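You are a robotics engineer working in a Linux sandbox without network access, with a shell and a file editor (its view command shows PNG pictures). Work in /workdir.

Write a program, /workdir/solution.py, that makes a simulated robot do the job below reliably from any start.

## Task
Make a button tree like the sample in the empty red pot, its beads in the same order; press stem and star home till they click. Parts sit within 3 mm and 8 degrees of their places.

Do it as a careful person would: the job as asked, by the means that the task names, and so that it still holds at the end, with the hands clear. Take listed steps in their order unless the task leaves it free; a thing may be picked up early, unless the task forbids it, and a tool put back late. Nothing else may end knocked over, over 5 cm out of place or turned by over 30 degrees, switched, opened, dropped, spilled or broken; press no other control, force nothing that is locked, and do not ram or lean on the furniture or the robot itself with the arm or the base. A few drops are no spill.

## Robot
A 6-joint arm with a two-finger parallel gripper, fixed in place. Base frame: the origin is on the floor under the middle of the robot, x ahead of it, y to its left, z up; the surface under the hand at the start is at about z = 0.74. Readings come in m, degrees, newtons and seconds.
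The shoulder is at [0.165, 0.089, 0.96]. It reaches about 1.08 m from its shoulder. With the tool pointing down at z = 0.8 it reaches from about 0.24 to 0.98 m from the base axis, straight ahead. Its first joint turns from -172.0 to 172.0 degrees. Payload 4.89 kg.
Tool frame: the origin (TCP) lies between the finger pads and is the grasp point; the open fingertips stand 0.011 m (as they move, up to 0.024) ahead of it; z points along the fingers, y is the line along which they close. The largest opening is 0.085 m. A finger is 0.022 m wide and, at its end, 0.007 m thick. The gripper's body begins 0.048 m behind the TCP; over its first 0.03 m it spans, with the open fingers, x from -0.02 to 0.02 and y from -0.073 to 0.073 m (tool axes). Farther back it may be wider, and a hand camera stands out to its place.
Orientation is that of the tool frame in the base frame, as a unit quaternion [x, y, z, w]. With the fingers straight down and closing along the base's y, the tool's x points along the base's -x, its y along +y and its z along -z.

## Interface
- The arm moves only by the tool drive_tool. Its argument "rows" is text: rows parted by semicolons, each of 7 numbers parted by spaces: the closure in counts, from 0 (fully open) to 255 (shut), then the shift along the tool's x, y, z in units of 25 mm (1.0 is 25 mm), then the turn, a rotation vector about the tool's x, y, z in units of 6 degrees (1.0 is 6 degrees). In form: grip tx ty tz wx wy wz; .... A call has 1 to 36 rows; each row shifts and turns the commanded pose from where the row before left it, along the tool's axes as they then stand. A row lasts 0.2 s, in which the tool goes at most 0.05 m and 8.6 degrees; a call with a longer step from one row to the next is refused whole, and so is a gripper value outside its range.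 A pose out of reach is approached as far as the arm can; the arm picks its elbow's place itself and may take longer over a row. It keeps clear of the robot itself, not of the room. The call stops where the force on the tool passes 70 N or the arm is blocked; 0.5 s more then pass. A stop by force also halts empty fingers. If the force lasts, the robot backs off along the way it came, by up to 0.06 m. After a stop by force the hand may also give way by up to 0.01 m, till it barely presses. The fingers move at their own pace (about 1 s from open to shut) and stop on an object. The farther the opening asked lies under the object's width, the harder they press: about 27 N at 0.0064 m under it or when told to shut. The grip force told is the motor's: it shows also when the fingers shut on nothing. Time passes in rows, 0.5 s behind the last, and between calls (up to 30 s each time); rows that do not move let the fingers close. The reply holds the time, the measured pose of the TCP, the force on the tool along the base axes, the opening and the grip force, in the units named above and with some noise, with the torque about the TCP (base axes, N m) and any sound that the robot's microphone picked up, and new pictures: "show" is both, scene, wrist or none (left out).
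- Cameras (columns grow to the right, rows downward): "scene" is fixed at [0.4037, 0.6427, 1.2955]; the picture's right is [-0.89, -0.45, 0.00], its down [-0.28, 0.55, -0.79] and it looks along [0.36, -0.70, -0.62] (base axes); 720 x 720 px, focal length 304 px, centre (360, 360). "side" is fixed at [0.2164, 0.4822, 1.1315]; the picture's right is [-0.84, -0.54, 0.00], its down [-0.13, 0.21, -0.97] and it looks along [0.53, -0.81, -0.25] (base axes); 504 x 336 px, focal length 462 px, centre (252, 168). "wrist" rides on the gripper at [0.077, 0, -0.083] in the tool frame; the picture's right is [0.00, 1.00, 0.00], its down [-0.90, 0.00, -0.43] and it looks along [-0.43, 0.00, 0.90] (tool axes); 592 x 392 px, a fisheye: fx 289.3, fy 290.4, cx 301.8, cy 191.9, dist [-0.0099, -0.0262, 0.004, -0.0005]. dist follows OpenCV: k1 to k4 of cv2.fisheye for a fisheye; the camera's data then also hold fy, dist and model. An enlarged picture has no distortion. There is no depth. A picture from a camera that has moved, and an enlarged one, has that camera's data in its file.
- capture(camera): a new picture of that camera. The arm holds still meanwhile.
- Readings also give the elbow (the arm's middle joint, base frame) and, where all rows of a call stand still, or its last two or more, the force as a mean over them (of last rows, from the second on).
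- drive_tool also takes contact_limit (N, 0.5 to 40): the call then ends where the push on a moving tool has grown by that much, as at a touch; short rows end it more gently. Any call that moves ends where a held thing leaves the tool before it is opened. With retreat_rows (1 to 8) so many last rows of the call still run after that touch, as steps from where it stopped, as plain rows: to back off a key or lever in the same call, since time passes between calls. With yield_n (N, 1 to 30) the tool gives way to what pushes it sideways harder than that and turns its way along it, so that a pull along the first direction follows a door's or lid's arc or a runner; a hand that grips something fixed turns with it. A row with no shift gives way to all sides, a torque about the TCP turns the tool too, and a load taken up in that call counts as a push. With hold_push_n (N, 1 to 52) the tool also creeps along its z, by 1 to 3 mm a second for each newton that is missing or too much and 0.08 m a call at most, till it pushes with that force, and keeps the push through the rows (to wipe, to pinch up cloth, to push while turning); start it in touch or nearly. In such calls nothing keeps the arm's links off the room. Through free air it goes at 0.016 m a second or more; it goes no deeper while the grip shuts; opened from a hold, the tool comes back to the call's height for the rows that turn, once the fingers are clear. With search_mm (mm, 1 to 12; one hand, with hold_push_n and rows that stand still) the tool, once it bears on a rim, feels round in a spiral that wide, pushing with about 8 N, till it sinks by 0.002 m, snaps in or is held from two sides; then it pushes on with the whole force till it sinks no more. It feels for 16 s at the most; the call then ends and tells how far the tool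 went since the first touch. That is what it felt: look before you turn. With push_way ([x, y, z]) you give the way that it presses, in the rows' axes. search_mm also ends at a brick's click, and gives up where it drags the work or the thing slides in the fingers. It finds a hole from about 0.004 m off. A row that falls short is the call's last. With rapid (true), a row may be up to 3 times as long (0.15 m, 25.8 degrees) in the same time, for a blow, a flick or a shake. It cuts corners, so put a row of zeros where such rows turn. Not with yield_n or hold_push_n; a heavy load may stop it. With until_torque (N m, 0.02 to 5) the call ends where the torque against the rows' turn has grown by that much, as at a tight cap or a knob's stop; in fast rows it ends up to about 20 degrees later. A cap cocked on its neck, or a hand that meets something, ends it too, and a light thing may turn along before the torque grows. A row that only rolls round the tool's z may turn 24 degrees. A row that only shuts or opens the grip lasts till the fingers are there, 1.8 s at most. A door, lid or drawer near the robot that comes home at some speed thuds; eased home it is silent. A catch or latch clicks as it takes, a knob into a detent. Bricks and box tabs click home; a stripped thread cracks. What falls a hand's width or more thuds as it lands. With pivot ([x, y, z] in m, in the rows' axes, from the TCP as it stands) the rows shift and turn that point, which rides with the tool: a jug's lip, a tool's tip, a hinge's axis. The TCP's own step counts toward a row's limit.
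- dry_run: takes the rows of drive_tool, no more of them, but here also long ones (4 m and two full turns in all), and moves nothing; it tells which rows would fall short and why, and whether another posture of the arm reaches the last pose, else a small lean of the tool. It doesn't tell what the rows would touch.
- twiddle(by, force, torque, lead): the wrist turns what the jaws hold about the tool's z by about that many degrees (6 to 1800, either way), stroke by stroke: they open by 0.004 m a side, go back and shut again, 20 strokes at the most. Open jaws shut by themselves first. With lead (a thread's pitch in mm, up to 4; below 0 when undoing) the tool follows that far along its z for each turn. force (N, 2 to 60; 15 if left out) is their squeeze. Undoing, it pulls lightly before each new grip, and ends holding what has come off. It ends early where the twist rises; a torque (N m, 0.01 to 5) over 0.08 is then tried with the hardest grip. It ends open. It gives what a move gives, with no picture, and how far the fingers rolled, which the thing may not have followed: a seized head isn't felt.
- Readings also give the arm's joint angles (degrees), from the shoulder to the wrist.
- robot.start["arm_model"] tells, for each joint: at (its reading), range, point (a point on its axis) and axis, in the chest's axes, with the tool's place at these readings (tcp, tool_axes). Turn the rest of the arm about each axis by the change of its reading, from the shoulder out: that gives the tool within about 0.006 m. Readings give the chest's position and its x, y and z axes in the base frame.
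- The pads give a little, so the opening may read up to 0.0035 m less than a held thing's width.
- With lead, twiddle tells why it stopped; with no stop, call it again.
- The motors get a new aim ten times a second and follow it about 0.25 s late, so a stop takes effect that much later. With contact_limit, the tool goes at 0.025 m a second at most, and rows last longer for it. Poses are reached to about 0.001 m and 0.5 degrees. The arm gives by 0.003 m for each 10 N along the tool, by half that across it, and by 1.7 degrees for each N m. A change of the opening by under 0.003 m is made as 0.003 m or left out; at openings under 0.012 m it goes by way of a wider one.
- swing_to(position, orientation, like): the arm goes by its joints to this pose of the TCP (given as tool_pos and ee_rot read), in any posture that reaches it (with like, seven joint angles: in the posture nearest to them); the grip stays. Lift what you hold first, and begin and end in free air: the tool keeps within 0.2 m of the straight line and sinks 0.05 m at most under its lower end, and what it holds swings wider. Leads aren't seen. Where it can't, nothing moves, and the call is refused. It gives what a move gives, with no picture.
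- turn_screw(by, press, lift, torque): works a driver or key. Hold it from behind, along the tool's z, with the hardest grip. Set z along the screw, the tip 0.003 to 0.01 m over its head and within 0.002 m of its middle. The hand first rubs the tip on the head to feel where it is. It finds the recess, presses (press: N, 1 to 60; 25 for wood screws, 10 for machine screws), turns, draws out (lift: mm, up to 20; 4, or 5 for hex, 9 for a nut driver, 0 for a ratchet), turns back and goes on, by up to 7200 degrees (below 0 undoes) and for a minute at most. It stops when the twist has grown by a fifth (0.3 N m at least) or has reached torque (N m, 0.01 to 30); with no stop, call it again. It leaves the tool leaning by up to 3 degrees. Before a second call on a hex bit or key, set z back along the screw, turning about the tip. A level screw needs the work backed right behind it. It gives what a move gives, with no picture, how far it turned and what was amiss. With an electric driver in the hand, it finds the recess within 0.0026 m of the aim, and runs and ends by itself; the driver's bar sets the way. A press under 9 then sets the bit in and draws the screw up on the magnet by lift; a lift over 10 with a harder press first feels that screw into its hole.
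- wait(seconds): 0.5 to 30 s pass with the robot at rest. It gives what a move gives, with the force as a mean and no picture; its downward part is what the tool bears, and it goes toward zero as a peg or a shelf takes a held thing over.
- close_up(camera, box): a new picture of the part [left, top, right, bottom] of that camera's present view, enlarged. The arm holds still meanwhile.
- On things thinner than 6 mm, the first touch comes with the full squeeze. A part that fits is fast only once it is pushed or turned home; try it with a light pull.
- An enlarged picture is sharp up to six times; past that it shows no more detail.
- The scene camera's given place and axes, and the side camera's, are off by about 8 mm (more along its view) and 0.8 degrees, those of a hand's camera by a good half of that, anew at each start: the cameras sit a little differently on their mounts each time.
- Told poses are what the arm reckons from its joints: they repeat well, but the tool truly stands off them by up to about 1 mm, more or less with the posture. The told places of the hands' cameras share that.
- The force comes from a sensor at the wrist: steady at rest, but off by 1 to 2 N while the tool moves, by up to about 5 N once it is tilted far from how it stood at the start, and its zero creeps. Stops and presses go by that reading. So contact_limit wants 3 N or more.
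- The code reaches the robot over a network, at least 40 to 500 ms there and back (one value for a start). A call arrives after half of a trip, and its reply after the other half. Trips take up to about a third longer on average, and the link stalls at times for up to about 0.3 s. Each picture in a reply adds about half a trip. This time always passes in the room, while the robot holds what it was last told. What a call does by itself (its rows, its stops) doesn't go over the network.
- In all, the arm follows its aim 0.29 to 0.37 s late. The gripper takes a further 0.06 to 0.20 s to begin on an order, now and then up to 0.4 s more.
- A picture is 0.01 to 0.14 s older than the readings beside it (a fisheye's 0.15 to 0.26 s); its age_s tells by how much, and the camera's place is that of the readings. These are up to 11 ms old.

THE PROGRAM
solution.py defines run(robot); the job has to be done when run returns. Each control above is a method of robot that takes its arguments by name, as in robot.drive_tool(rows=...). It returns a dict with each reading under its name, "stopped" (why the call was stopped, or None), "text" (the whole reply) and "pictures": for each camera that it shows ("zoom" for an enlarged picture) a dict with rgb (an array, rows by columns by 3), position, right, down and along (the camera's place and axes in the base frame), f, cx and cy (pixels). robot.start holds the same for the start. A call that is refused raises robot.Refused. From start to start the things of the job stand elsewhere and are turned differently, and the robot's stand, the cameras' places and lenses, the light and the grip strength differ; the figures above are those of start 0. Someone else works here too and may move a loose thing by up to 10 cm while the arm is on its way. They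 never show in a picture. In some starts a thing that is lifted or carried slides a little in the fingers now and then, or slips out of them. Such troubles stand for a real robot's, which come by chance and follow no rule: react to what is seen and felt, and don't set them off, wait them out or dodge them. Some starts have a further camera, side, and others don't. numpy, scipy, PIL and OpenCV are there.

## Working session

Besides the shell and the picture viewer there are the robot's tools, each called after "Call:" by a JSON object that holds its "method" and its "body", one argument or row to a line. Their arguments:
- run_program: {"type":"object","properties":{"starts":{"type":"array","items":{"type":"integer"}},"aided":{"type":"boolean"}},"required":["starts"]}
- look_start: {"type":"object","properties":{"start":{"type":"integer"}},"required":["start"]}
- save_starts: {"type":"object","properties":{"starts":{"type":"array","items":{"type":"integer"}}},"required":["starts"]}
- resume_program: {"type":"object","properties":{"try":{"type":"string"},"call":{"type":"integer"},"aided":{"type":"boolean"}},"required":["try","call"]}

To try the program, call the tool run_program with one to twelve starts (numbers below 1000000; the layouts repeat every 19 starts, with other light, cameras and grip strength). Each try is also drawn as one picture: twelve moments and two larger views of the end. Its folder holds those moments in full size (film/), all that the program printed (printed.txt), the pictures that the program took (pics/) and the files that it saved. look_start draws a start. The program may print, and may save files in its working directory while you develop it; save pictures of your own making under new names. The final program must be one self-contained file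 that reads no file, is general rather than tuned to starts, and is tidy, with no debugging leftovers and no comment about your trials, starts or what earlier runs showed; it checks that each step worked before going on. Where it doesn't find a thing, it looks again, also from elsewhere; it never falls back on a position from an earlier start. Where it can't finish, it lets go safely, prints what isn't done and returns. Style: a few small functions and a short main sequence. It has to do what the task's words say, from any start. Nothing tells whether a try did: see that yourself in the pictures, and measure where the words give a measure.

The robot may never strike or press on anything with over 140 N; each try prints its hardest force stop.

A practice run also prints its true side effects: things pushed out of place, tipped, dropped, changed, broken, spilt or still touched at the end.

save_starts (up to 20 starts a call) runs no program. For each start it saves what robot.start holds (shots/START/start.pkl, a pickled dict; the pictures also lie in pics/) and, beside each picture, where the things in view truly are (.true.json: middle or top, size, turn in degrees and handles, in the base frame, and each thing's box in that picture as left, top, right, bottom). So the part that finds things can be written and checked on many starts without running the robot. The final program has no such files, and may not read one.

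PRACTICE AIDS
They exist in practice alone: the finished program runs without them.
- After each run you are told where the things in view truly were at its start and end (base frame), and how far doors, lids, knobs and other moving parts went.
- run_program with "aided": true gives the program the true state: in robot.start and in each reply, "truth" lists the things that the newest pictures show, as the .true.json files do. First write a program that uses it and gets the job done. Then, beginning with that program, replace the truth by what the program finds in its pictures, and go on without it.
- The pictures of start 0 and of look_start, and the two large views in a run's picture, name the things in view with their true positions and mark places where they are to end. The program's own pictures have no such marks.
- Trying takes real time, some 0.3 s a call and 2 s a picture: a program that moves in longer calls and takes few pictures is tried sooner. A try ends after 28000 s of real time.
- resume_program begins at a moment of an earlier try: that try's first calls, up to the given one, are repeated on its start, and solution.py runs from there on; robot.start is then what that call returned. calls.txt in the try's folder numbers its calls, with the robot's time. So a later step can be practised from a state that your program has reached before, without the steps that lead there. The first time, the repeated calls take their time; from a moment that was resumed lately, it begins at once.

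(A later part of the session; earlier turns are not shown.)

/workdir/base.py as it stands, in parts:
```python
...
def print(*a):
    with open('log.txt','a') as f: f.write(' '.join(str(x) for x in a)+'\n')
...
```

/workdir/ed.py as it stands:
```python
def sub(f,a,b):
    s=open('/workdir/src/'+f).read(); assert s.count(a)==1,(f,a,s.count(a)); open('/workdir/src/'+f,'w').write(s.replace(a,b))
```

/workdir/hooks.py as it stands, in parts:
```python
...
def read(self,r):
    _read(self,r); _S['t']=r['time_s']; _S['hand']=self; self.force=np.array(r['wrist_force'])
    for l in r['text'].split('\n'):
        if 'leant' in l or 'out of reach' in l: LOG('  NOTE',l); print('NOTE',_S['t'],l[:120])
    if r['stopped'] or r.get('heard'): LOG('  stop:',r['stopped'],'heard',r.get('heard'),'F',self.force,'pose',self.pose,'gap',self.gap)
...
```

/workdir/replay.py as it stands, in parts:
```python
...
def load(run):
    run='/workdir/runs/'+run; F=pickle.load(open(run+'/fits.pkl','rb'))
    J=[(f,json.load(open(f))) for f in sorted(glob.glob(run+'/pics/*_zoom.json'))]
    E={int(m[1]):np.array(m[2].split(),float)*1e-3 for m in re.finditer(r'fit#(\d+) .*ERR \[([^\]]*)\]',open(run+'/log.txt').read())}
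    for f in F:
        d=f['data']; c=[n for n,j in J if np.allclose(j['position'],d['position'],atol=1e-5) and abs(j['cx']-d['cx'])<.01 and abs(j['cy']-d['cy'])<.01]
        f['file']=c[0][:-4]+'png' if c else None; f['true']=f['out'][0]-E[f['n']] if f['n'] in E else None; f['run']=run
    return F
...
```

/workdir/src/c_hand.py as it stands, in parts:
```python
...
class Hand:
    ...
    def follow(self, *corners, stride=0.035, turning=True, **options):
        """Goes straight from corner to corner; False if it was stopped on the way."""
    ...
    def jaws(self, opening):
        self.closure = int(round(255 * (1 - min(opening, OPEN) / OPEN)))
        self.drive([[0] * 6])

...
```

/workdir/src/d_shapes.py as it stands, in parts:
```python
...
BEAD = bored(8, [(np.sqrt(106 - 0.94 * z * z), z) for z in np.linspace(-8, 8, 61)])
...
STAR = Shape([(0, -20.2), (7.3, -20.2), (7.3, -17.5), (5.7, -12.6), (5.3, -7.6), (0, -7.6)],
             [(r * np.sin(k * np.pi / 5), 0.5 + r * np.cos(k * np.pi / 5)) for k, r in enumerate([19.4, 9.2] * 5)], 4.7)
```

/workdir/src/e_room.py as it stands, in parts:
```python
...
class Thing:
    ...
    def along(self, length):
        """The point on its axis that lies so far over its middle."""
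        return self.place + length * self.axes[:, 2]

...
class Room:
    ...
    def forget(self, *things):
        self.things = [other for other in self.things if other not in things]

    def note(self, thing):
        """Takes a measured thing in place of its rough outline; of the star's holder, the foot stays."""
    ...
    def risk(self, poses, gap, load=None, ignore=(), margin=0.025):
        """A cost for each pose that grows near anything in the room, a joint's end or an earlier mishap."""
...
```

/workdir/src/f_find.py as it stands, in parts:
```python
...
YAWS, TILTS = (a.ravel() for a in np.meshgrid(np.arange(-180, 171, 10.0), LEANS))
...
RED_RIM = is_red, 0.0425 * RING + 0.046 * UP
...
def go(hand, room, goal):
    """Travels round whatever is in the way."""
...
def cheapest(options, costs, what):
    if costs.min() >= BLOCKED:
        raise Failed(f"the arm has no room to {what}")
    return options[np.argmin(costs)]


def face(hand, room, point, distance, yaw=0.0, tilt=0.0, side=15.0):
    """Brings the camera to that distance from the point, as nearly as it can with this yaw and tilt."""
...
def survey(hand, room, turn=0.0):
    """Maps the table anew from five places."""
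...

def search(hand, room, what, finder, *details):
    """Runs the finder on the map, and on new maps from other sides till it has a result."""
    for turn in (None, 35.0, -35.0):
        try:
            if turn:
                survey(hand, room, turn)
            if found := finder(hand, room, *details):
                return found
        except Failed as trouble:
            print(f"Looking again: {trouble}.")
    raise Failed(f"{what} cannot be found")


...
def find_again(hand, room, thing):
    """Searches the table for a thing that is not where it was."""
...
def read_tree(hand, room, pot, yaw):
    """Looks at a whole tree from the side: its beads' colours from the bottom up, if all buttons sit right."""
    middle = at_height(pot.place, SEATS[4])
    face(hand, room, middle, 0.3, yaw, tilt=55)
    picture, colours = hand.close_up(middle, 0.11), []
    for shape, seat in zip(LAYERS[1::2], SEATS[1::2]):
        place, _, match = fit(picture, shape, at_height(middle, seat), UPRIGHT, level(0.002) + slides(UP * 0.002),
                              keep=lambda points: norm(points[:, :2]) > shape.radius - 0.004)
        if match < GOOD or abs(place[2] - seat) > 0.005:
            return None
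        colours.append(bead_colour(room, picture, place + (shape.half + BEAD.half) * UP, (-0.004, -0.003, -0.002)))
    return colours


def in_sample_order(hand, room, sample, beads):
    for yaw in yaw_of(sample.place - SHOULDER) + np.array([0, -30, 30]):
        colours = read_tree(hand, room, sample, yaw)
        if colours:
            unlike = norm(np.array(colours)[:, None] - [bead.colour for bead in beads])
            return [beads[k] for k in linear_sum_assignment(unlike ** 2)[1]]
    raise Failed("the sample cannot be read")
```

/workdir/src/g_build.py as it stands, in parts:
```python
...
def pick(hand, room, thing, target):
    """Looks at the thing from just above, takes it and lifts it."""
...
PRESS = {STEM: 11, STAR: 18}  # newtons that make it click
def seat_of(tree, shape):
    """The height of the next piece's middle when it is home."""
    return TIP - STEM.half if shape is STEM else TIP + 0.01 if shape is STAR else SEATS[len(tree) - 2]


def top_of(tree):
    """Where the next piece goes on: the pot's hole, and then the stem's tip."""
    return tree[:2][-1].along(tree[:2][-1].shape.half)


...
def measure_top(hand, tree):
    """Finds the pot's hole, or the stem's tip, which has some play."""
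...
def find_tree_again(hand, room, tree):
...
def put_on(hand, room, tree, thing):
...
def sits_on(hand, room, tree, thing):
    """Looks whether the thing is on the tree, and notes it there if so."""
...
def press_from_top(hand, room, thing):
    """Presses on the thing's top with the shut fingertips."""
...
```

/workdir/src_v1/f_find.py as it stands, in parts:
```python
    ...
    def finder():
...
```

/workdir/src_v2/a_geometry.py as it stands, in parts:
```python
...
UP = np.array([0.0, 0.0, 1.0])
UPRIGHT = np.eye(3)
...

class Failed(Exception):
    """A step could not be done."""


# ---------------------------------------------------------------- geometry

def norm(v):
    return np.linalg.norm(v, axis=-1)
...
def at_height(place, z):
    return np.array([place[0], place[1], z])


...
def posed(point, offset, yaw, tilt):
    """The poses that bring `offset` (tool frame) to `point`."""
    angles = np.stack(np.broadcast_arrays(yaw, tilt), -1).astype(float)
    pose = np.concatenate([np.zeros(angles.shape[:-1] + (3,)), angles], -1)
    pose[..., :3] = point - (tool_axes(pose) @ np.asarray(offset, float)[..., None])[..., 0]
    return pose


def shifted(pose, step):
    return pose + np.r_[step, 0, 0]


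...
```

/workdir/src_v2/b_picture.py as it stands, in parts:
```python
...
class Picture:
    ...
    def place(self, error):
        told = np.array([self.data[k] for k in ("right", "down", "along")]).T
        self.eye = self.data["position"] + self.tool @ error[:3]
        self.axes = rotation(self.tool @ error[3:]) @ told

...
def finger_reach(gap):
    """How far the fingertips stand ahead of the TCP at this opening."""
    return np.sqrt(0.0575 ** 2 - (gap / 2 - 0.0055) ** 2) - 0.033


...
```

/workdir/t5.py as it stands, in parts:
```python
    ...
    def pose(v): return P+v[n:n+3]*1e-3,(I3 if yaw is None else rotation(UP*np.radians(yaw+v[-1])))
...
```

```bash
cd /workdir && cat src/g_build.py; cat hooks.py
```

```text
# ---------------------------------------------------------------- picking up

FINGER = 0.011  # half a finger's width
PALM = 0.045  # how far behind the TCP the stem's tip may come
TIP = TABLE + 0.208  # the height of the stem's tip when it is home
UPRIGHT_GRIP = {STEM: 0.057, STAR: -0.003, REEL: 0.002}  # where the fingertips end, over the middle
LYING_GRIP = {STEM: 0.06, STAR: 0.0065}  # where the fingers take it, along its axis


def lies_flat(thing):
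    """Whether it is the star, on one of its faces."""
    return thing.shape is STAR and abs(thing.axes[2, 1]) > 0.7


def grip_width(thing):
    return 2 * STAR.radius if lies_flat(thing) else thing.shape.width


def grasps(thing, yaws, tilts):
    """Poses whose lower fingertip corner comes just past the place where the thing is taken."""
    if thing.upright:
        corner, half = thing.along(UPRIGHT_GRIP.get(thing.shape, -0.012)), thing.shape.half
    else:
        corner, half = thing.along(LYING_GRIP.get(thing.shape, 0)) - 0.012 * UP, 0
    tilt = np.radians(tilts)
    inset = np.clip(0.3 * half / (abs(np.tan(tilt)) + 1e-9), 0.003, FINGER)
    offset = np.stack([np.copysign(FINGER - inset * np.cos(tilt), tilt), 0 * tilt,
                       finger_reach(grip_width(thing)) + inset * abs(np.sin(tilt))], -1)
    return posed(at_height(corner, max(corner[2], TABLE + 0.0015)), offset, yaws, tilts)


def plan_grasp(hand, room, thing, rise, target):
    """The grasp that has room, and leans least, both here and with the thing held upright over the target."""
    axis, yaws, askew = thing.axes[:, 2], YAWS, 0
    if thing.shape is STAR or abs(axis[2]) < 0.9:
        on_edge = thing.shape is STAR and not lies_flat(thing)
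        yaws = YAWS + yaw_of(np.cross(thing.axes[:, 1], UP) if on_edge else axis)
        askew = (YAWS % 180 != 0) * (BLOCKED if thing.shape in LYING_GRIP else BLOCKED / 2)
    poses = grasps(thing, yaws, TILTS)
    costs = askew + sum(room.risk(shifted(poses, UP * up), hand.gap, ignore=[thing]) for up in (0, rise / 2, rise))
    costs += (TILTS / 8) ** 2 * np.where(TILTS < 0, 1.5, 1) + norm(heading(yaws) - heading(0.0)) ** 2
    above = Thing(thing.name, thing.shape, target + (thing.shape.half + 0.015) * UP, UPRIGHT)
    there = room.risk(grasps(above, YAWS, TILTS), grip_width(thing), ignore=[thing]).reshape(len(LEANS), -1).min(1)
    later = (TILTS + np.degrees(np.arctan2(heading(yaws) @ axis, axis[2])) + 180) % 360 - 180
    costs += np.minimum(np.interp(later, LEANS, there), 100) + (later / 8) ** 2 + 100 * np.maximum(abs(later) / 60 - 1, 0)
    return cheapest(poses, costs, f"take the {thing.name}")


def pick(hand, room, thing, target):
    """Looks at the thing from just above, takes it and lifts it."""
    width = grip_width(thing)
    opening, rise = width + (0.025 if thing.shape is STEM else 0.016), UP * (0.056 if thing.shape is STEM else 0.04)
    hand.jaws(opening)
    grasp, planned = plan_grasp(hand, room, thing, rise[2], target), thing.place
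    go(hand, room, shifted(grasp, rise))
    if not measure(hand, thing, level(0.004) + turns(UP * 0.03 * (thing.upright or thing.shape is not STEM))):
        room.forget(thing)
        raise Failed(f"the {thing.name} is not where it was")
    if apart(planned, thing.place) > 0.006:
        room.note(thing)
        raise Failed(f"the {thing.name} has shifted")
    grasp = shifted(grasp, thing.place - planned)
    hand.follow(shifted(grasp, rise * 0.8))
    hand.follow(grasp, stride=0.004, contact_limit=4)
    if hand.pose[2] < grasp[2] + 0.003:
        hand.jaws(max(width - 0.012, 0))
    else:
        room.mishaps.append(grasp)
    room.forget(thing)
    if abs(hand.gap - width) > (0.004 if thing.upright or thing.shape in LYING_GRIP else 0.008):
        hand.jaws(opening)
        hand.shift(rise)
        raise Failed(f"the fingers missed the {thing.name}")
    hand.load = Thing(thing.name, thing.shape, (thing.place - hand.pose[:3]) @ hand.axes * [1, 0, 1], hand.axes.T @ thing.axes)
    hand.picked_at, hand.picked_gap = hand.pose, hand.gap
    hand.shift(0.035 * UP, stride=0.007)
    check_hold(hand)


def let_go(hand, rise):
    hand.load = None
    hand.jaws(hand.gap + 0.016)
    hand.shift(rise * UP, stride=0.015)


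def set_down(hand, room, pose):
    """Feels its way down to the pose and leaves the load there."""
    go(hand, room, shifted(pose, 0.035 * UP))
    hand.follow(shifted(pose, -0.002 * UP), stride=0.002, contact_limit=3)
    let_go(hand, 0.08)


def turn_over(hand, room):
    """Sets the load down on a free part of the table, as upright as the hand can hold it there."""
    spots = GROUND[::8, ::8][GROUND[::8, ::8, 0] > room.low[0] + 0.1]
    spot = spots[np.argmax(np.minimum(room.clearance(spots, ()), 0.08) - 0.1 * apart(spots, room.middle))]
    turned = tool_axes(posed(spot, np.zeros(3), YAWS, TILTS)) @ hand.load.axes
    poses = posed(np.array([spot + hand.load.shape.depth(axes) * UP for axes in turned]), hand.load.place, YAWS, TILTS)
    set_down(hand, room, cheapest(poses, room.risk(poses, hand.gap) - 200 * turned[:, 2, 2], "turn it over"))
    return spot


def measure_load(hand):
    """Corrects how the held thing sits between the fingers."""
    load, (x, y, z) = hand.load, hand.axes.T
    place = hand.pose[:3] + hand.axes @ load.place
    arm = place - hand.pose[:3] if load.shape is STEM else np.zeros(3)
    freedom = slides(x * 0.002, y * 0.0005, z * 0.003) + turns(y * 0.04, x * 0.005, arm=arm)
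    picture = hand.close_up(place, max(load.shape.radius, 0.7 * load.shape.half) + 0.012)
    place, axes, match = fit(picture, load.shape, place, hand.axes @ load.axes, freedom)
    if match > GOOD:
        load.place, load.axes = (place - hand.pose[:3]) @ hand.axes, hand.axes.T @ axes
    return match > GOOD


# ---------------------------------------------------------------- putting on the tree

PRESS = {STEM: 11, STAR: 18}  # newtons that make it click


def seat_of(tree, shape):
    """The height of the next piece's middle when it is home."""
    return TIP - STEM.half if shape is STEM else TIP + 0.01 if shape is STAR else SEATS[len(tree) - 2]


def top_of(tree):
    """Where the next piece goes on: the pot's hole, and then the stem's tip."""
    return tree[:2][-1].along(tree[:2][-1].shape.half)


def holding_at(hand, point, yaw):
    """The pose that holds the load upright with its foot at the point."""
    axis = hand.load.axes[:, 2]
    return posed(point, hand.load.along(-hand.load.shape.half), yaw, np.degrees(np.arctan2(-axis[0], -axis[2])))


def foot_of_load(hand):
    return hand.pose[:3] + hand.axes @ hand.load.along(-hand.load.shape.half)


def lower(hand, foot, stride, force=4):
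    """Feels its way till the load's foot is at that point, or something bears it."""
    hand.shift(foot - foot_of_load(hand), stride=stride, contact_limit=force)
    check_hold(hand)


def measure_top(hand, tree):
    """Finds the pot's hole, or the stem's tip, which has some play."""
    if len(tree) == 1:
        return measure(hand, tree[0], level(0.003))
    pot, stem = tree[:2]
    stem.place, stem.axes = at_height(pot.place, TIP - STEM.half), UPRIGHT
    found = measure(hand, stem, level(0.001) + turns(*UPRIGHT[:2] * 0.012, arm=0.08 * UP))
    return found and apart(top_of(tree), pot.place) < 0.01


def find_tree_again(hand, room, tree):
    room.forget(*tree)
    survey(hand, room)
    pot = search(hand, room, "the pot", find_pot, [RED_RIM])
    for thing in tree:
        thing.place = at_height(pot.place, thing.place[2])
        room.note(thing)


def choose_yaw(hand, room, tree):
    """The yaw with the most room for putting the load on; None if it cannot be held upright there."""
    yaws, top = np.unique(YAWS), top_of(tree)
    poses = holding_at(hand, top + 0.018 * UP, yaws)
    costs = room.risk(poses, hand.gap, hand.load, tree) + (yaws / 60) ** 2
    for depth in (0, 0.025 if hand.load.shape in PRESS else 0.06):
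        costs += room.risk(holding_at(hand, top - depth * UP, yaws), hand.gap, ignore=tree)
    if costs.min() < BLOCKED and abs(poses[0, 4]) < 75 and abs(hand.load.axes[1, 2]) < 0.1:
        return yaws[np.argmin(costs)]


def start_on(hand, room, tree, yaw):
    """Lines the load up with the tree's top and lowers it the first few millimetres."""
    face(hand, room, top_of(tree), 0.14 + 2 * hand.load.shape.half, yaw, tilt=10)
    if not measure_top(hand, tree):
        find_tree_again(hand, room, tree)
        raise Failed("the pot is not where it was")
    top = top_of(tree)
    go(hand, room, holding_at(hand, top + 0.018 * UP, yaw))
    if not measure_load(hand):
        raise Failed(f"the {hand.load.name} cannot be made out in the fingers")
    hand.follow(holding_at(hand, top + 0.01 * UP, yaw), stride=0.012)
    lower(hand, top + 0.003 * UP, 0.003)
    lower(hand, top - 0.005 * UP, 0.001)
    if foot_of_load(hand)[2] > top[2] - 0.003:
        hand.shift(0.02 * UP, stride=0.005)
        raise Failed(f"the {hand.load.name} does not go on")


def press_home(hand, tree):
    """Presses the held stem or star straight down till it clicks."""
    shape, clicks = hand.load.shape, hand.clicks
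    home = at_height(tree[0].place if shape is STAR else foot_of_load(hand), seat_of(tree, shape) - shape.half)
    lower(hand, home + 0.005 * UP, 0.002)
    for limit in (PRESS[shape], PRESS[shape] + 6):
        if hand.clicks == clicks:
            lower(hand, home - 0.016 * UP, 0.001, limit)


def slide_down(hand, tree):
    """Leads the held part down the stem as far as the palm allows."""
    shape = hand.load.shape
    deepest = TIP - (PALM + hand.load.place[2]) / np.cos(np.radians(hand.pose[4]))
    lower(hand, at_height(tree[0].place, max(deepest, seat_of(tree, shape) + 0.001) - shape.half), 0.003)


def put_on(hand, room, tree, thing):
    yaw = choose_yaw(hand, room, tree)
    if yaw is None:
        thing.place = turn_over(hand, room)
        raise Failed(f"the {thing.name} had to be turned over")
    start_on(hand, room, tree, yaw)
    (press_home if thing.shape in PRESS else slide_down)(hand, tree)
    thing.axes = hand.axes @ hand.load.axes
    let_go(hand, TIP + 0.08 - hand.pose[2])


def sits_on(hand, room, tree, thing):
    """Looks whether the thing is on the tree, and notes it there if so."""
    seat = at_height(tree[0].place, seat_of(tree, thing.shape))
    seen = Thing(thing.name, thing.shape, seat, thing.axes if thing.shape is STAR else UPRIGHT)
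    room.note(seen)
    face(hand, room, seen.along(thing.shape.half), 0.2, hand.pose[3], tilt=25)
    room.forget(seen)
    loose = thing.shape in PRESS
    if not measure(hand, seen, level(0.0015) + slides(UP * (0.004 if loose else 0.002)) + turns(UP * 0.1)):
        return False
    if apart(seen.place, seat) > 0.007 or abs(seen.place[2] - seat[2]) > (0.012 if loose else 0.006):
        return False
    thing.place, thing.axes = seat, seen.axes
    room.note(thing)
    return True


def press_from_top(hand, room, thing):
    """Presses on the thing's top with the shut fingertips."""
    hand.jaws(0)
    poses = posed(thing.along(thing.shape.half + 0.025), [0, 0, finger_reach(0)], YAWS, TILTS)
    above = cheapest(poses, room.risk(poses, 0) + (TILTS / 3) ** 2 + (YAWS / 60) ** 2, "press")
    go(hand, room, above)
    hand.follow(shifted(above, -0.037 * UP), stride=0.001, contact_limit=25)
    hand.follow(above, stride=0.01)


def add(hand, room, tree, thing):
    """Fetches the thing and puts it on the tree, starting over if it gets away."""
    clicks = hand.clicks
    for _ in range(10):
        try:
            if not hand.load:
                pick(hand, room, thing, top_of(tree))
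            put_on(hand, room, tree, thing)
        except Failed as trouble:
            print(f"Once more: {trouble}.")
        if not hand.load and thing not in room.things:
            if sits_on(hand, room, tree, thing):
                break
            find_again(hand, room, thing)
    else:
        raise Failed(f"the {thing.name} could not be put on")
    for _ in range(2):
        if thing.shape in PRESS and hand.clicks == clicks:
            press_from_top(hand, room, thing)
    if thing.shape in PRESS and hand.clicks == clicks:
        raise Failed(f"the {thing.name} did not click")
    tree.append(thing)


# ---------------------------------------------------------------- the job

SAMPLE_TREE = Shape([(0, -100), (30, -100), (30, 100), (0, 100)])  # the room that it takes


def take_stock(hand, room):
    """Finds the pot and returns it with its pieces in the order in which they go on."""
    survey(hand, room)
    sample = search(hand, room, "the sample", find_pot, SAMPLE_MARKS)
    room.note(sample)
    room.note(Thing("sample tree", SAMPLE_TREE, sample.along(0.12), UPRIGHT))
    pot = search(hand, room, "the empty pot", find_empty_pot)
    stem = search(hand, room, "the stem", find_stem)
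    room.note(stem)
    star = search(hand, room, "the star", find_star)
    room.note(star)
    search(hand, room, "a part", find_parts, list(LAYERS))
    room.clutter = room.unexplained(0.01)
    beads = iter(in_sample_order(hand, room, sample, [thing for thing in room.things if thing.shape is BEAD]))
    by_shape = {thing.shape: thing for thing in room.things}
    return pot, [stem] + [next(beads) if shape is BEAD else by_shape[shape] for shape in LAYERS] + [star]


def check_tree(hand, room, tree):
    beads = np.array([thing.colour for thing in tree if thing.shape is BEAD])
    for yaw in yaw_of(tree[0].place - SHOULDER) + np.array([0, -40, 40]):
        colours = read_tree(hand, room, tree[0], yaw)
        if colours and (norm(np.array(colours)[:, None] - beads).argmin(1) == np.arange(len(beads))).all():
            return
    raise Failed("the finished tree does not look like the sample")


def withdraw(hand, room):
    """Puts back whatever is held and takes the hand clear."""
    try:
        if hand.load:
            set_down(hand, room, hand.picked_at)
        go(hand, room, OVERVIEW)
    except (Failed, hand.robot.Refused) as trouble:
        print(f"The hand stays where it is: {trouble}.")


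def run(robot):
    hand = Hand(robot)
    hand.follow(shifted(hand.pose, UP * (OVERVIEW[2] - hand.pose[2])), OVERVIEW)
    room, tree = Room(hand.look()), []
    try:
        pot, pieces = take_stock(hand, room)
        tree.append(pot)
        for piece in pieces:
            add(hand, room, tree, piece)
        check_tree(hand, room, tree)
        print("The tree is done.")
    except (Failed, robot.Refused) as trouble:
        print(f"The tree is not done, as {trouble}. {len(tree[1:])} of its {len(LAYERS) + 2} pieces are on.")
    withdraw(hand, room)

# ======== development hooks
import pickle, time, traceback, os
np.set_printoptions(precision=4,suppress=True,linewidth=170)
_S=dict(t=0,truth={},n=0,hand=None)
def LOG(*a):
    with open('log.txt','a') as f: f.write('%6.1f '%_S['t']+' '.join(str(x) for x in a)+'\n')
def _name(sh):
    for k,v in globals().items():
        if v is sh: return k
    return 'B%d'%round(sh.radius*2000) if sh in BUTTONS else '?'
_TN={'POT':'pot','STEM':'tree stem','STAR':'tree star','BEAD':'barrel bead','REEL':'trunk reel'}
_read=Hand.read
def read(self,r):
    _read(self,r); _S['t']=r['time_s']; _S['hand']=self; self.force=np.array(r['wrist_force'])
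    for l in r['text'].split('\n'):
        if 'leant' in l or 'out of reach' in l: LOG('  NOTE',l); print('NOTE',_S['t'],l[:120])
    if r['stopped'] or r.get('heard'): LOG('  stop:',r['stopped'],'heard',r.get('heard'),'F',self.force,'pose',self.pose,'gap',self.gap)
Hand.read=read
class _Spy:
    def __init__(s,r): s.r=r; s.start=r.start; s.Refused=r.Refused
    def __getattr__(s,k):
        def f(**kw):
            out=getattr(s.r,k)(**kw); _S['calls']=_S.get('calls',0)+1
            if out.get('truth'): _S['truth']=out['truth']
            return out
        return f
_fit=fit
def fit(picture,shape,place,axes,freedom,keep=None):
    p,R,m=_fit(picture,shape,place,axes,freedom,keep); _S['n']+=1; nm=_name(shape); tr=''
    c=[t for t in _S['truth'] if _TN.get(nm,'tree button') in t['name']]
    if c:
        t=min(c,key=lambda t:norm(p-t['centre'])); tr='ERR %s tilt %s'%(((p-t['centre'])*1e3).round(1),t['tilt'])
    LOG('  fit#%d %s m=%.2f at %s moved %s ax %s'%(_S['n'],nm,m,p,((p-place)*1e3).round(1),np.degrees(R[:2,2]).round(1)),tr)
    im=picture.rgb[:,:,::-1].copy(); pts,_=shape.edges((picture.eye-p)@R); P=p+pts@R.T
    P=P[picture.shows(P)&(keep(pts) if keep else True)]
    for u,v in picture.project(P): cv2.circle(im,(int(u*16),int(v*16)),10,(255,255,0),-1,cv2.LINE_AA,4)
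    cv2.putText(im,'#%d %s %.2f'%(_S['n'],nm,m),(5,25),0,0.8,(0,0,255),2)
    cv2.imwrite('fit%03d.jpg'%_S['n'],im,[1,80])
    _S.setdefault('fits',[]).append(dict(n=_S['n'],shape=nm,place=place,axes=axes,freedom=freedom,out=(p,R,m),tcp=picture.tcp,tool=picture.tool,gap=picture.gap,err=_S['hand'].camera_error,call=_S['calls'],data={k:v for k,v in picture.data.items() if k!='rgb'}))
    return p,R,m
def _wrap(name):
    f=globals()[name]
    def g(*a,**k):
        LOG(name,*[(x.name,x.place) if isinstance(x,Thing) else x for x in a if not isinstance(x,(Hand,Room,Picture,tuple,list,Shape,set)) and not callable(x) and np.size(x)<8],'call',_S.get('calls'))
        try: out=f(*a,**k)
        except Failed as e: LOG('!!!',name,'Failed:',e); raise
        if name in('read_tree',): LOG('   ->',None if out is None else np.round(out,2).tolist())
        if name=='identify' and out: LOG('   ->',out.name,out.colour.round(2),out.axes[:,2].round(2))
        if name=='sits_on' and not out: LOG('   -> NOT ON')
        if name=='lower': LOG('   -> foot off',((foot_of_load(a[0])-a[1])*1e3).round(1),'F',a[0].force)
        if name=='calibrate': LOG('   ->',a[0].camera_error*1e3,a[2].place)
        if name=='survey': LOG('   ->',a[1].low,a[1].high,a[1].middle); _S['room']=a[1]
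        return out
    globals()[name]=g
for _n in 'go survey calibrate identify read_tree pick add start_on find_again find_fallen_stem find_tree_again check_tree lower press_home press_from_top set_down turn_over sits_on straighten put_on withdraw'.split():
    if _n in globals(): _wrap(_n)
_run=run
def run(robot):
    t=time.process_time()
    try: _run(_Spy(robot))
    except Exception as e: LOG(traceback.format_exc()); print("CRASH",repr(e))
    finally:
        LOG('END cpu',round(time.process_time()-t),'calls',_S.get('calls')); pickle.dump(_S.get('fits'),open('fits.pkl','wb'))
```

```bash
cd /workdir && ls runs | tail -40 | tr '\n' ' '; echo; for f in runs/*/log.txt; do if grep -q "slipped out" $f; then echo "== $f"; grep -B6 "slipped out" $f | grep -v "fit#" | cut -c1-150 | tail -14; fi; done | tail -120
```

```text
011_start2 011_start3 011_start4 012_start1 012_start3 012_start4 013_start5 013_start6 013_start7 013_start8 014_start6 015_start6 016_start6 017_start10 017_start11 017_start12 017_start13 017_start9 018_start13 019_start9 020_start12 021_start10 021_start13 021_start14 021_start15 021_start16 022_start0 022_start13 022_start17 022_start18 022_start2 022_start5 026_start114 026_start116 026_start118 026_start121 026_start134 026_start152 026_start156 026_start18 
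== runs/010_start0/log.txt
 293.8 !!! go Failed: the button slipped out
 293.8 !!! hover Failed: the button slipped out
 293.8 !!! start_on Failed: the button slipped out
 293.8 !!! thread Failed: the button slipped out
--
 495.4 thread ('button', array([ 0.8   , -0.4114,  0.7445])) call 200
 495.4 start_on call 200
 495.4 hover call 200
 495.4 go [ 0.492  -0.2705  0.9901  0.     -0.4587] call 200
 499.2   stop: stopped in row 14: the held thing left the tool; the commanded pose is now the measured one heard thud F [0.  0.1 0.5] pose [ 0.4926 -0
 499.2 !!! go Failed: the button slipped out
 499.2 !!! hover Failed: the button slipped out
 499.2 !!! start_on Failed: the button slipped out
 499.2 !!! thread Failed: the button slipped out
== runs/013_start5/log.txt
1011.2    -> button [0.15 0.55 0.3 ] [0. 0. 1.]
1011.2 pick ('button', array([ 0.58  , -0.164 ,  0.7445])) [ 0.8703 -0.2075  0.948 ] call 399
1018.8 go [ 0.58   -0.164   0.8037  0.      0.    ] call 400
1031.6   stop: stopped in row 8: the held thing left the tool; the commanded pose is now the measured one heard None F [-0.3   0.38 -0.31] pose [ 0.57
1031.6 !!! pick Failed: the button slipped out
== runs/013_start6/log.txt
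 160.7 put_on ('stem', array([ 0.704 , -0.4502,  0.839 ])) call 67
 160.7 start_on 0.0 call 67
 160.7 go [ 0.6431 -0.1691  1.0131  0.     10.    ] call 67
 160.7   INJECT drop at row 10 of 16
 164.2   stop: None heard thud F [-0.22  0.35 -0.21] pose [ 0.643  -0.1689  1.0132  0.1041 10.0982] gap 0.0203
 165.4 !!! go Failed: the stem slipped out
 165.4 !!! start_on Failed: the stem slipped out
 165.4 !!! put_on Failed: the stem slipped out
== runs/013_start7/log.txt
 215.4 put_on ('reel', array([ 0.9044, -0.0943,  0.753 ])) call 85
 215.4 start_on 0.0 call 85
 215.4 go [ 0.8206 -0.1806  1.0301  0.     10.    ] call 85
 215.4   INJECT drop at row 6 of 14
 218.3   stop: None heard thud F [-0.3  0.3  0.1] pose [ 0.8201 -0.1803  1.0303  0.0942  9.9841] gap 0.0416
 219.8 !!! go Failed: the reel slipped out
 219.8 !!! start_on Failed: the reel slipped out
 219.8 !!! put_on Failed: the reel slipped out
== runs/013_start8/log.txt
 391.9   INJECT drop at row 5 of 19
 394.6   stop: None heard thud F [0.5 0.3 0.5] pose [ 0.7081  0.0035  0.9654 -0.0089  4.4713] gap 0.0317
 396.3 !!! go Failed: the bead slipped out
 396.3 !!! start_on Failed: the bead slipped out
 396.3 !!! put_on Failed: the bead slipped out
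--
 526.9 go [0.5535 0.0576 0.8058 0.     0.    ] call 208
 541.2 put_on ('bead', array([0.5531, 0.0578, 0.748 ])) call 214
 541.2 start_on 0.0 call 214
 541.2 go [ 0.8518 -0.0052  1.021   0.     10.    ] call 214
 541.2   INJECT drop at row 11 of 19
 546.8 !!! go Failed: the bead slipped out
 546.8 !!! start_on Failed: the bead slipped out
 546.8 !!! put_on Failed: the bead slipped out
== runs/017_start10/log.txt
 349.1 !!! start_on Failed: the button slipped out
 349.1 !!! put_on Failed: the button slipped out
--
 675.7 survey call 270
 675.7 go [ 0.5   0.    1.18  0.   15.  ] call 270
 681.4 go [  0.7204  -0.0943   1.1231   0.     -10.    ] call 272
 685.8 go [  0.7204  -0.3257   1.1231   0.     -10.    ] call 274
 690.1 go [  0.8657  -0.3061   1.1067 -10.      10.    ] call 276
 692.5   stop: stopped in row 5: the held thing left the tool; the commanded pose is now the measured one heard thud F [-0.5 -0.3 -0.1] pose [ 0.8009 
 692.5 !!! go Failed: the button slipped out
 692.5 !!! survey Failed: the button slipped out
 692.5 !!! find_tree_again Failed: the button slipped out
 692.5 !!! start_on Failed: the button slipped out
 692.5 !!! put_on Failed: the button slipped out
== runs/021_start15/log.txt
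 304.1    -> foot off [-0.6 -0.1  1. ] F [-0.3 -0.2  0.5]
 304.1 lower [ 0.55   -0.1346  0.8799] 0.003 call 111
 308.5   stop: stopped in row 19: the held thing left the tool; the commanded pose is now the measured one heard None F [-0.6  0.2  0.3] pose [ 0.5502
 308.5 !!! lower Failed: the button slipped out
 308.5 !!! put_on Failed: the button slipped out
--
 475.5 put_on ('button', array([ 0.8528, -0.0509,  0.7445])) call 178
 475.5 start_on 0.0 call 178
 475.5 go [ 0.5767 -0.1334  1.0147  0.     10.    ] call 178
 480.0 go [ 0.5494 -0.1333  0.99    0.     -0.4517] call 180
 483.1   stop: stopped in row 9: the held thing left the tool; the commanded pose is now the measured one heard thud F [ 0.  -0.6  1. ] pose [ 0.5493 
 483.1 !!! go Failed: the button slipped out
 483.1 !!! start_on Failed: the button slipped out
 483.1 !!! put_on Failed: the button slipped out
== runs/022_start5/log.txt
 611.7 add ('button', array([ 0.6902, -0.4816,  0.7445])) call 251
 611.7 pick ('button', array([ 0.6902, -0.4816,  0.7445])) [ 0.8045 -0.1374  0.948 ] call 251
 613.5 go [ 0.6902 -0.4816  0.8053  0.      0.    ] call 252
 627.4   stop: stopped in row 8: the held thing left the tool; the commanded pose is now the measured one heard None F [-0.3  0.   0.1] pose [ 0.6902 
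 627.4 !!! pick Failed: the button slipped out
```

```bash
cd /workdir && cat sim.py; cat ed.py
```

```text
from replay import *
import copy
def room_of(run):
    log=open(f'/workdir/runs/{run}/log.txt').read()
    err=np.array(re.findall(r'-> \[([^\]]*)\] \[[^\]]*0.763 *\]',log)[0].split(),float)*1e-3
    W=wrist_pics(run,err); room=Room(W[1]); room.carve(W[2:7])
    F=pickle.load(open(f'/workdir/runs/{run}/fits.pkl','rb'))
    pots=[f for f in F if f['shape']=='POT' and f['out'][2]>0.3]
    sample=Thing('pot',POT,at_height(pots[0]['out'][0],0.763),UPRIGHT); pot=Thing('pot',POT,at_height(pots[1]['out'][0],0.763),UPRIGHT)
    room.note(sample); room.note(Thing("sample tree", SAMPLE_TREE, sample.along(0.12), UPRIGHT)); room.note(pot)
    T=[]
    for f in sorted(F,key=lambda f:-f['out'][2]):
        sh=SH.get(f['shape'])
        if sh in (POT,None) or f['out'][2]<0.45 or f['out'][0][2]>0.84 or (sh not in (STEM,STAR) and f['out'][0][2]>0.76): continue
        if not any(apart(f['out'][0],t.place)<0.02 or (t.shape is sh and sh is not BEAD) for t in T): T.append(Thing(f['shape'],sh,f['out'][0],f['out'][1]))
    for t in T: room.note(t)
    beads=iter([t for t in T if t.shape is BEAD]); by={t.shape:t for t in T}
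    room.clutter=room.unexplained(0.01)
    return room,pot,[by[STEM]]+[next(beads) if s is BEAD else by[s] for s in LAYERS]+[by[STAR]]
def plan_all(room,pot,pieces,verbose=False):
    tree=[pot]; out=[]
    for t in pieces:
        w=grip_width(t); hand=types.SimpleNamespace(gap=w+(0.025 if t.shape is STEM else 0.016),pose=OVERVIEW)
        try:
            g=plan_grasp(hand,room,t,0.056 if t.shape is STEM else 0.04,top_of(tree)); ax=tool_axes(g); room.forget(t)
            hand.gap=w; hand.load=Thing(t.name,t.shape,(t.place-g[:3])@ax*[1,0,1],ax.T@t.axes); y=choose_yaw(hand,room,tree)
            out.append('%s:%d/%d>%s'%(t.name,g[3],g[4],y))
        except Failed as e: out.append('%s:FAIL%s'%(t.name,t.place[:2].round(3))); room.forget(t)
        t.place=at_height(pot.place,seat_of(tree,t.shape)); t.axes=UPRIGHT; room.note(t); tree.append(t)
    return out
if __name__=='__main__':
    for run in sys.argv[1:]: print(run,' '.join(plan_all(*room_of(run))))
def sub(f,a,b):
    s=open('/workdir/src/'+f).read(); assert s.count(a)==1,(f,a,s.count(a)); open('/workdir/src/'+f,'w').write(s.replace(a,b))
```

```bash
cd /workdir && rm -rf src_v3 && cp -r src src_v3 && cat > /tmp/e.py <<'EOF'
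import sys; sys.path.insert(0,'/workdir')
from ed import sub
sub('a_geometry.py','''class Failed(Exception):
    """A step could not be done."""
''','''class Failed(Exception):
    """A step did not work; it may be tried again."""


class GiveUp(Exception):
    """The job cannot go on."""
''')
sub('f_find.py','''def search(hand, room, what, finder, *details):
    """Runs the finder on the map, and on new maps from other sides till it has a result."""
    for turn in (None, 35.0, -35.0):
        try:
            if turn:
                survey(hand, room, turn)
            if found := finder(hand, room, *details):
                return found
        except Failed as trouble:
            print(f"Looking again: {trouble}.")
    raise Failed(f"{what} cannot be found")
''','''def search(hand, room, what, finder, *details, afresh=False):
    """Runs the finder on the map, and on new maps from other sides till it has a result."""
    for turn in (0.0, 35.0, -35.0):
        try:
            if turn or afresh:
                survey(hand, room, turn)
            if found := finder(hand, room, *details):
                return found
        except Failed as trouble:
            print(f"Looking again: {trouble}.")
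    raise GiveUp(f"{what} cannot be found")
''')
sub('f_find.py','''    room.forget(thing)
    survey(hand, room)
    found = search(hand, room, f"the {thing.name}", find_loose, thing)
''','''    found = search(hand, room, f"the {thing.name}", find_loose, thing, afresh=True)
''')
sub('f_find.py','''    raise Failed("the sample cannot be read")''','''    return None''')
sub('g_build.py','''def find_tree_again(hand, room, tree):
    room.forget(*tree)
    survey(hand, room)
    pot = search(hand, room, "the pot", find_pot, [RED_RIM])
    for thing in tree:
        thing.place = at_height(pot.place, thing.place[2])
        room.note(thing)
''','''def look_at_top(hand, room, tree, distance, yaw):
    """Measures the tree's top; if it is not there, searches the table for the pot."""
    face(hand, room, top_of(tree), distance, yaw, tilt=10)
    if not measure_top(hand, tree):
        room.forget(*tree)
        pot = search(hand, room, "the pot", find_pot, [RED_RIM], afresh=True)
        for thing in tree:
            thing.place = at_height(pot.place, thing.place[2])
            room.note(thing)
        raise Failed("the pot is not where it was")
''')
sub('g_build.py','''    face(hand, room, top_of(tree), 0.14 + 2 * hand.load.shape.half, yaw, tilt=10)
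    if not measure_top(hand, tree):
        find_tree_again(hand, room, tree)
        raise Failed("the pot is not where it was")
''','''    look_at_top(hand, room, tree, 0.14 + 2 * hand.load.shape.half, yaw)
''')
sub('g_build.py','''def sits_on(hand, room, tree, thing):
    """Looks whether the thing is on the tree, and notes it there if so."""
    seat = at_height(tree[0].place, seat_of(tree, thing.shape))
    seen = Thing(thing.name, thing.shape, seat, thing.axes if thing.shape is STAR else UPRIGHT)
    room.note(seen)
    face(hand, room, seen.along(thing.shape.half), 0.2, hand.pose[3], tilt=25)
    room.forget(seen)
    loose = thing.shape in PRESS
''','''def sits_on(hand, room, tree, thing, yaw):
    """Looks whether the thing is on the tree, and notes it there if so."""
    seat = at_height(tree[0].place, seat_of(tree, thing.shape))
    seen = Thing(thing.name, thing.shape, seat, thing.axes if thing.shape is STAR else UPRIGHT)
    room.note(seen)
    try:
        face(hand, room, seen.along(thing.shape.half), 0.2, yaw, tilt=25)
    finally:
        room.forget(seen)
    loose = thing.shape in PRESS
''')
sub('g_build.py','''    clicks = hand.clicks
    for _ in range(10):
        try:
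            if not hand.load:
                pick(hand, room, thing, top_of(tree))
            put_on(hand, room, tree, thing)
        except Failed as trouble:
            print(f"Once more: {trouble}.")
        if not hand.load and thing not in room.things:
            if sits_on(hand, room, tree, thing):
                break
            find_again(hand, room, thing)
    else:
        raise Failed(f"the {thing.name} could not be put on")
    for _ in range(2):
        if thing.shape in PRESS and hand.clicks == clicks:
            press_from_top(hand, room, thing)
    if thing.shape in PRESS and hand.clicks == clicks:
        raise Failed(f"the {thing.name} did not click")
    tree.append(thing)
''','''    clicks, seated = hand.clicks, False
    for _ in range(24):
        try:
            if hand.load:
                put_on(hand, room, tree, thing)
            elif thing in room.things and not seated:
                pick(hand, room, thing, top_of(tree))
            elif not seated:
                seated = any(sits_on(hand, room, tree, thing, hand.pose[3] + turn) for turn in (0, 50))
                if not seated:
                    look_at_top(hand, room, tree, 0.2, 0.0)
                    find_again(hand, room, thing)
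            elif thing.shape in PRESS and hand.clicks == clicks:
                press_from_top(hand, room, thing)
            else:
                return tree.append(thing)
        except Failed as trouble:
            print(f"Once more: {trouble}.")
    raise GiveUp(f"the {thing.name} could not be put home")
''')
EOF
python3 /tmp/e.py; grep -n "in_sample_order\|check_tree\|Failed" src/g_build.py | tail -12
```

```text
73:        raise Failed(f"the fingers missed the {thing.name}")
166:        raise Failed("the pot is not where it was")
186:        raise Failed(f"the {hand.load.name} cannot be made out in the fingers")
192:        raise Failed(f"the {hand.load.name} does not go on")
216:        raise Failed(f"the {thing.name} had to be turned over")
270:        except Failed as trouble:
293:    beads = iter(in_sample_order(hand, room, sample, [thing for thing in room.things if thing.shape is BEAD]))
298:def check_tree(hand, room, tree):
304:    raise Failed("the finished tree does not look like the sample")
313:    except (Failed, hand.robot.Refused) as trouble:
326:        check_tree(hand, room, tree)
328:    except (Failed, robot.Refused) as trouble:
```

```bash
cd /workdir && cat > /tmp/e.py <<'EOF'
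import sys,re; sys.path.insert(0,'/workdir')
from ed import sub
s=open('/workdir/src/g_build.py').read()
a=s.index('def press_from_top'); b=s.index('# ---------------------------------------------------------------- the job')
s=s[:a]+'''def bring(hand, room, tree, thing):
    """Fetches the thing and puts it on the tree, starting over if it gets away."""
    for _ in range(24):
        try:
            if hand.load:
                put_on(hand, room, tree, thing)
            elif thing in room.things:
                pick(hand, room, thing, top_of(tree))
            elif any(sits_on(hand, room, tree, thing, hand.pose[3] + turn) for turn in (0, 50)):
                return
            else:
                look_at_top(hand, room, tree, 0.2, 0.0)
                find_again(hand, room, thing)
        except Failed as trouble:
            print(f"Once more: {trouble}.")
    raise GiveUp(f"the {thing.name} could not be put on")


def press_from_top(hand, room, thing):
    """Presses on the thing's top with the shut fingertips."""
    hand.jaws(0)
    poses = posed(thing.along(thing.shape.half + 0.025), [0, 0, finger_reach(0)], YAWS, TILTS)
    above = cheapest(poses, room.risk(poses, 0) + (TILTS / 3) ** 2 + (YAWS / 60) ** 2, "press")
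    go(hand, room, above)
    hand.follow(shifted(above, -0.037 * UP), stride=0.001, contact_limit=25)
    hand.follow(above, stride=0.01)


def add(hand, room, tree, thing):
    """Makes the thing the tree's next piece; stem and star have to click."""
    clicks = hand.clicks
    bring(hand, room, tree, thing)
    for _ in range(2):
        if thing.shape in PRESS and hand.clicks == clicks:
            press_from_top(hand, room, thing)
    if thing.shape in PRESS and hand.clicks == clicks:
        raise GiveUp(f"the {thing.name} did not click")
    tree.append(thing)


'''+s[b:]
open('/workdir/src/g_build.py','w').write(s)
sub('g_build.py','''    beads = iter(in_sample_order(hand, room, sample, [thing for thing in room.things if thing.shape is BEAD]))
''','''    beads = iter(search(hand, room, "the order of the beads", beads_like, sample))
''')
sub('f_find.py','''def in_sample_order(hand, room, sample, beads):
''','''def beads_like(hand, room, sample):
    """The loose beads, in the order of the sample's."""
    beads = [thing for thing in room.things if thing.shape is BEAD]
''')
sub('f_find.py','''[1]]
    return None''','''[1]]''')
sub('g_build.py','raise Failed("the finished tree','raise GiveUp("the finished tree')
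sub('g_build.py','except (Failed, robot.Refused) as trouble:\n        print(f"The tree','except (Failed, GiveUp, robot.Refused) as trouble:\n        print(f"The tree')
EOF
python3 /tmp/e.py; sed -i 's/find_tree_again check_tree/look_at_top check_tree/' hooks.py; sed -i 's/except Failed as e: LOG/except (Failed,GiveUp) as e: LOG/' hooks.py; ./mk.sh hooks.py
```

```text
1308 solution.py
```

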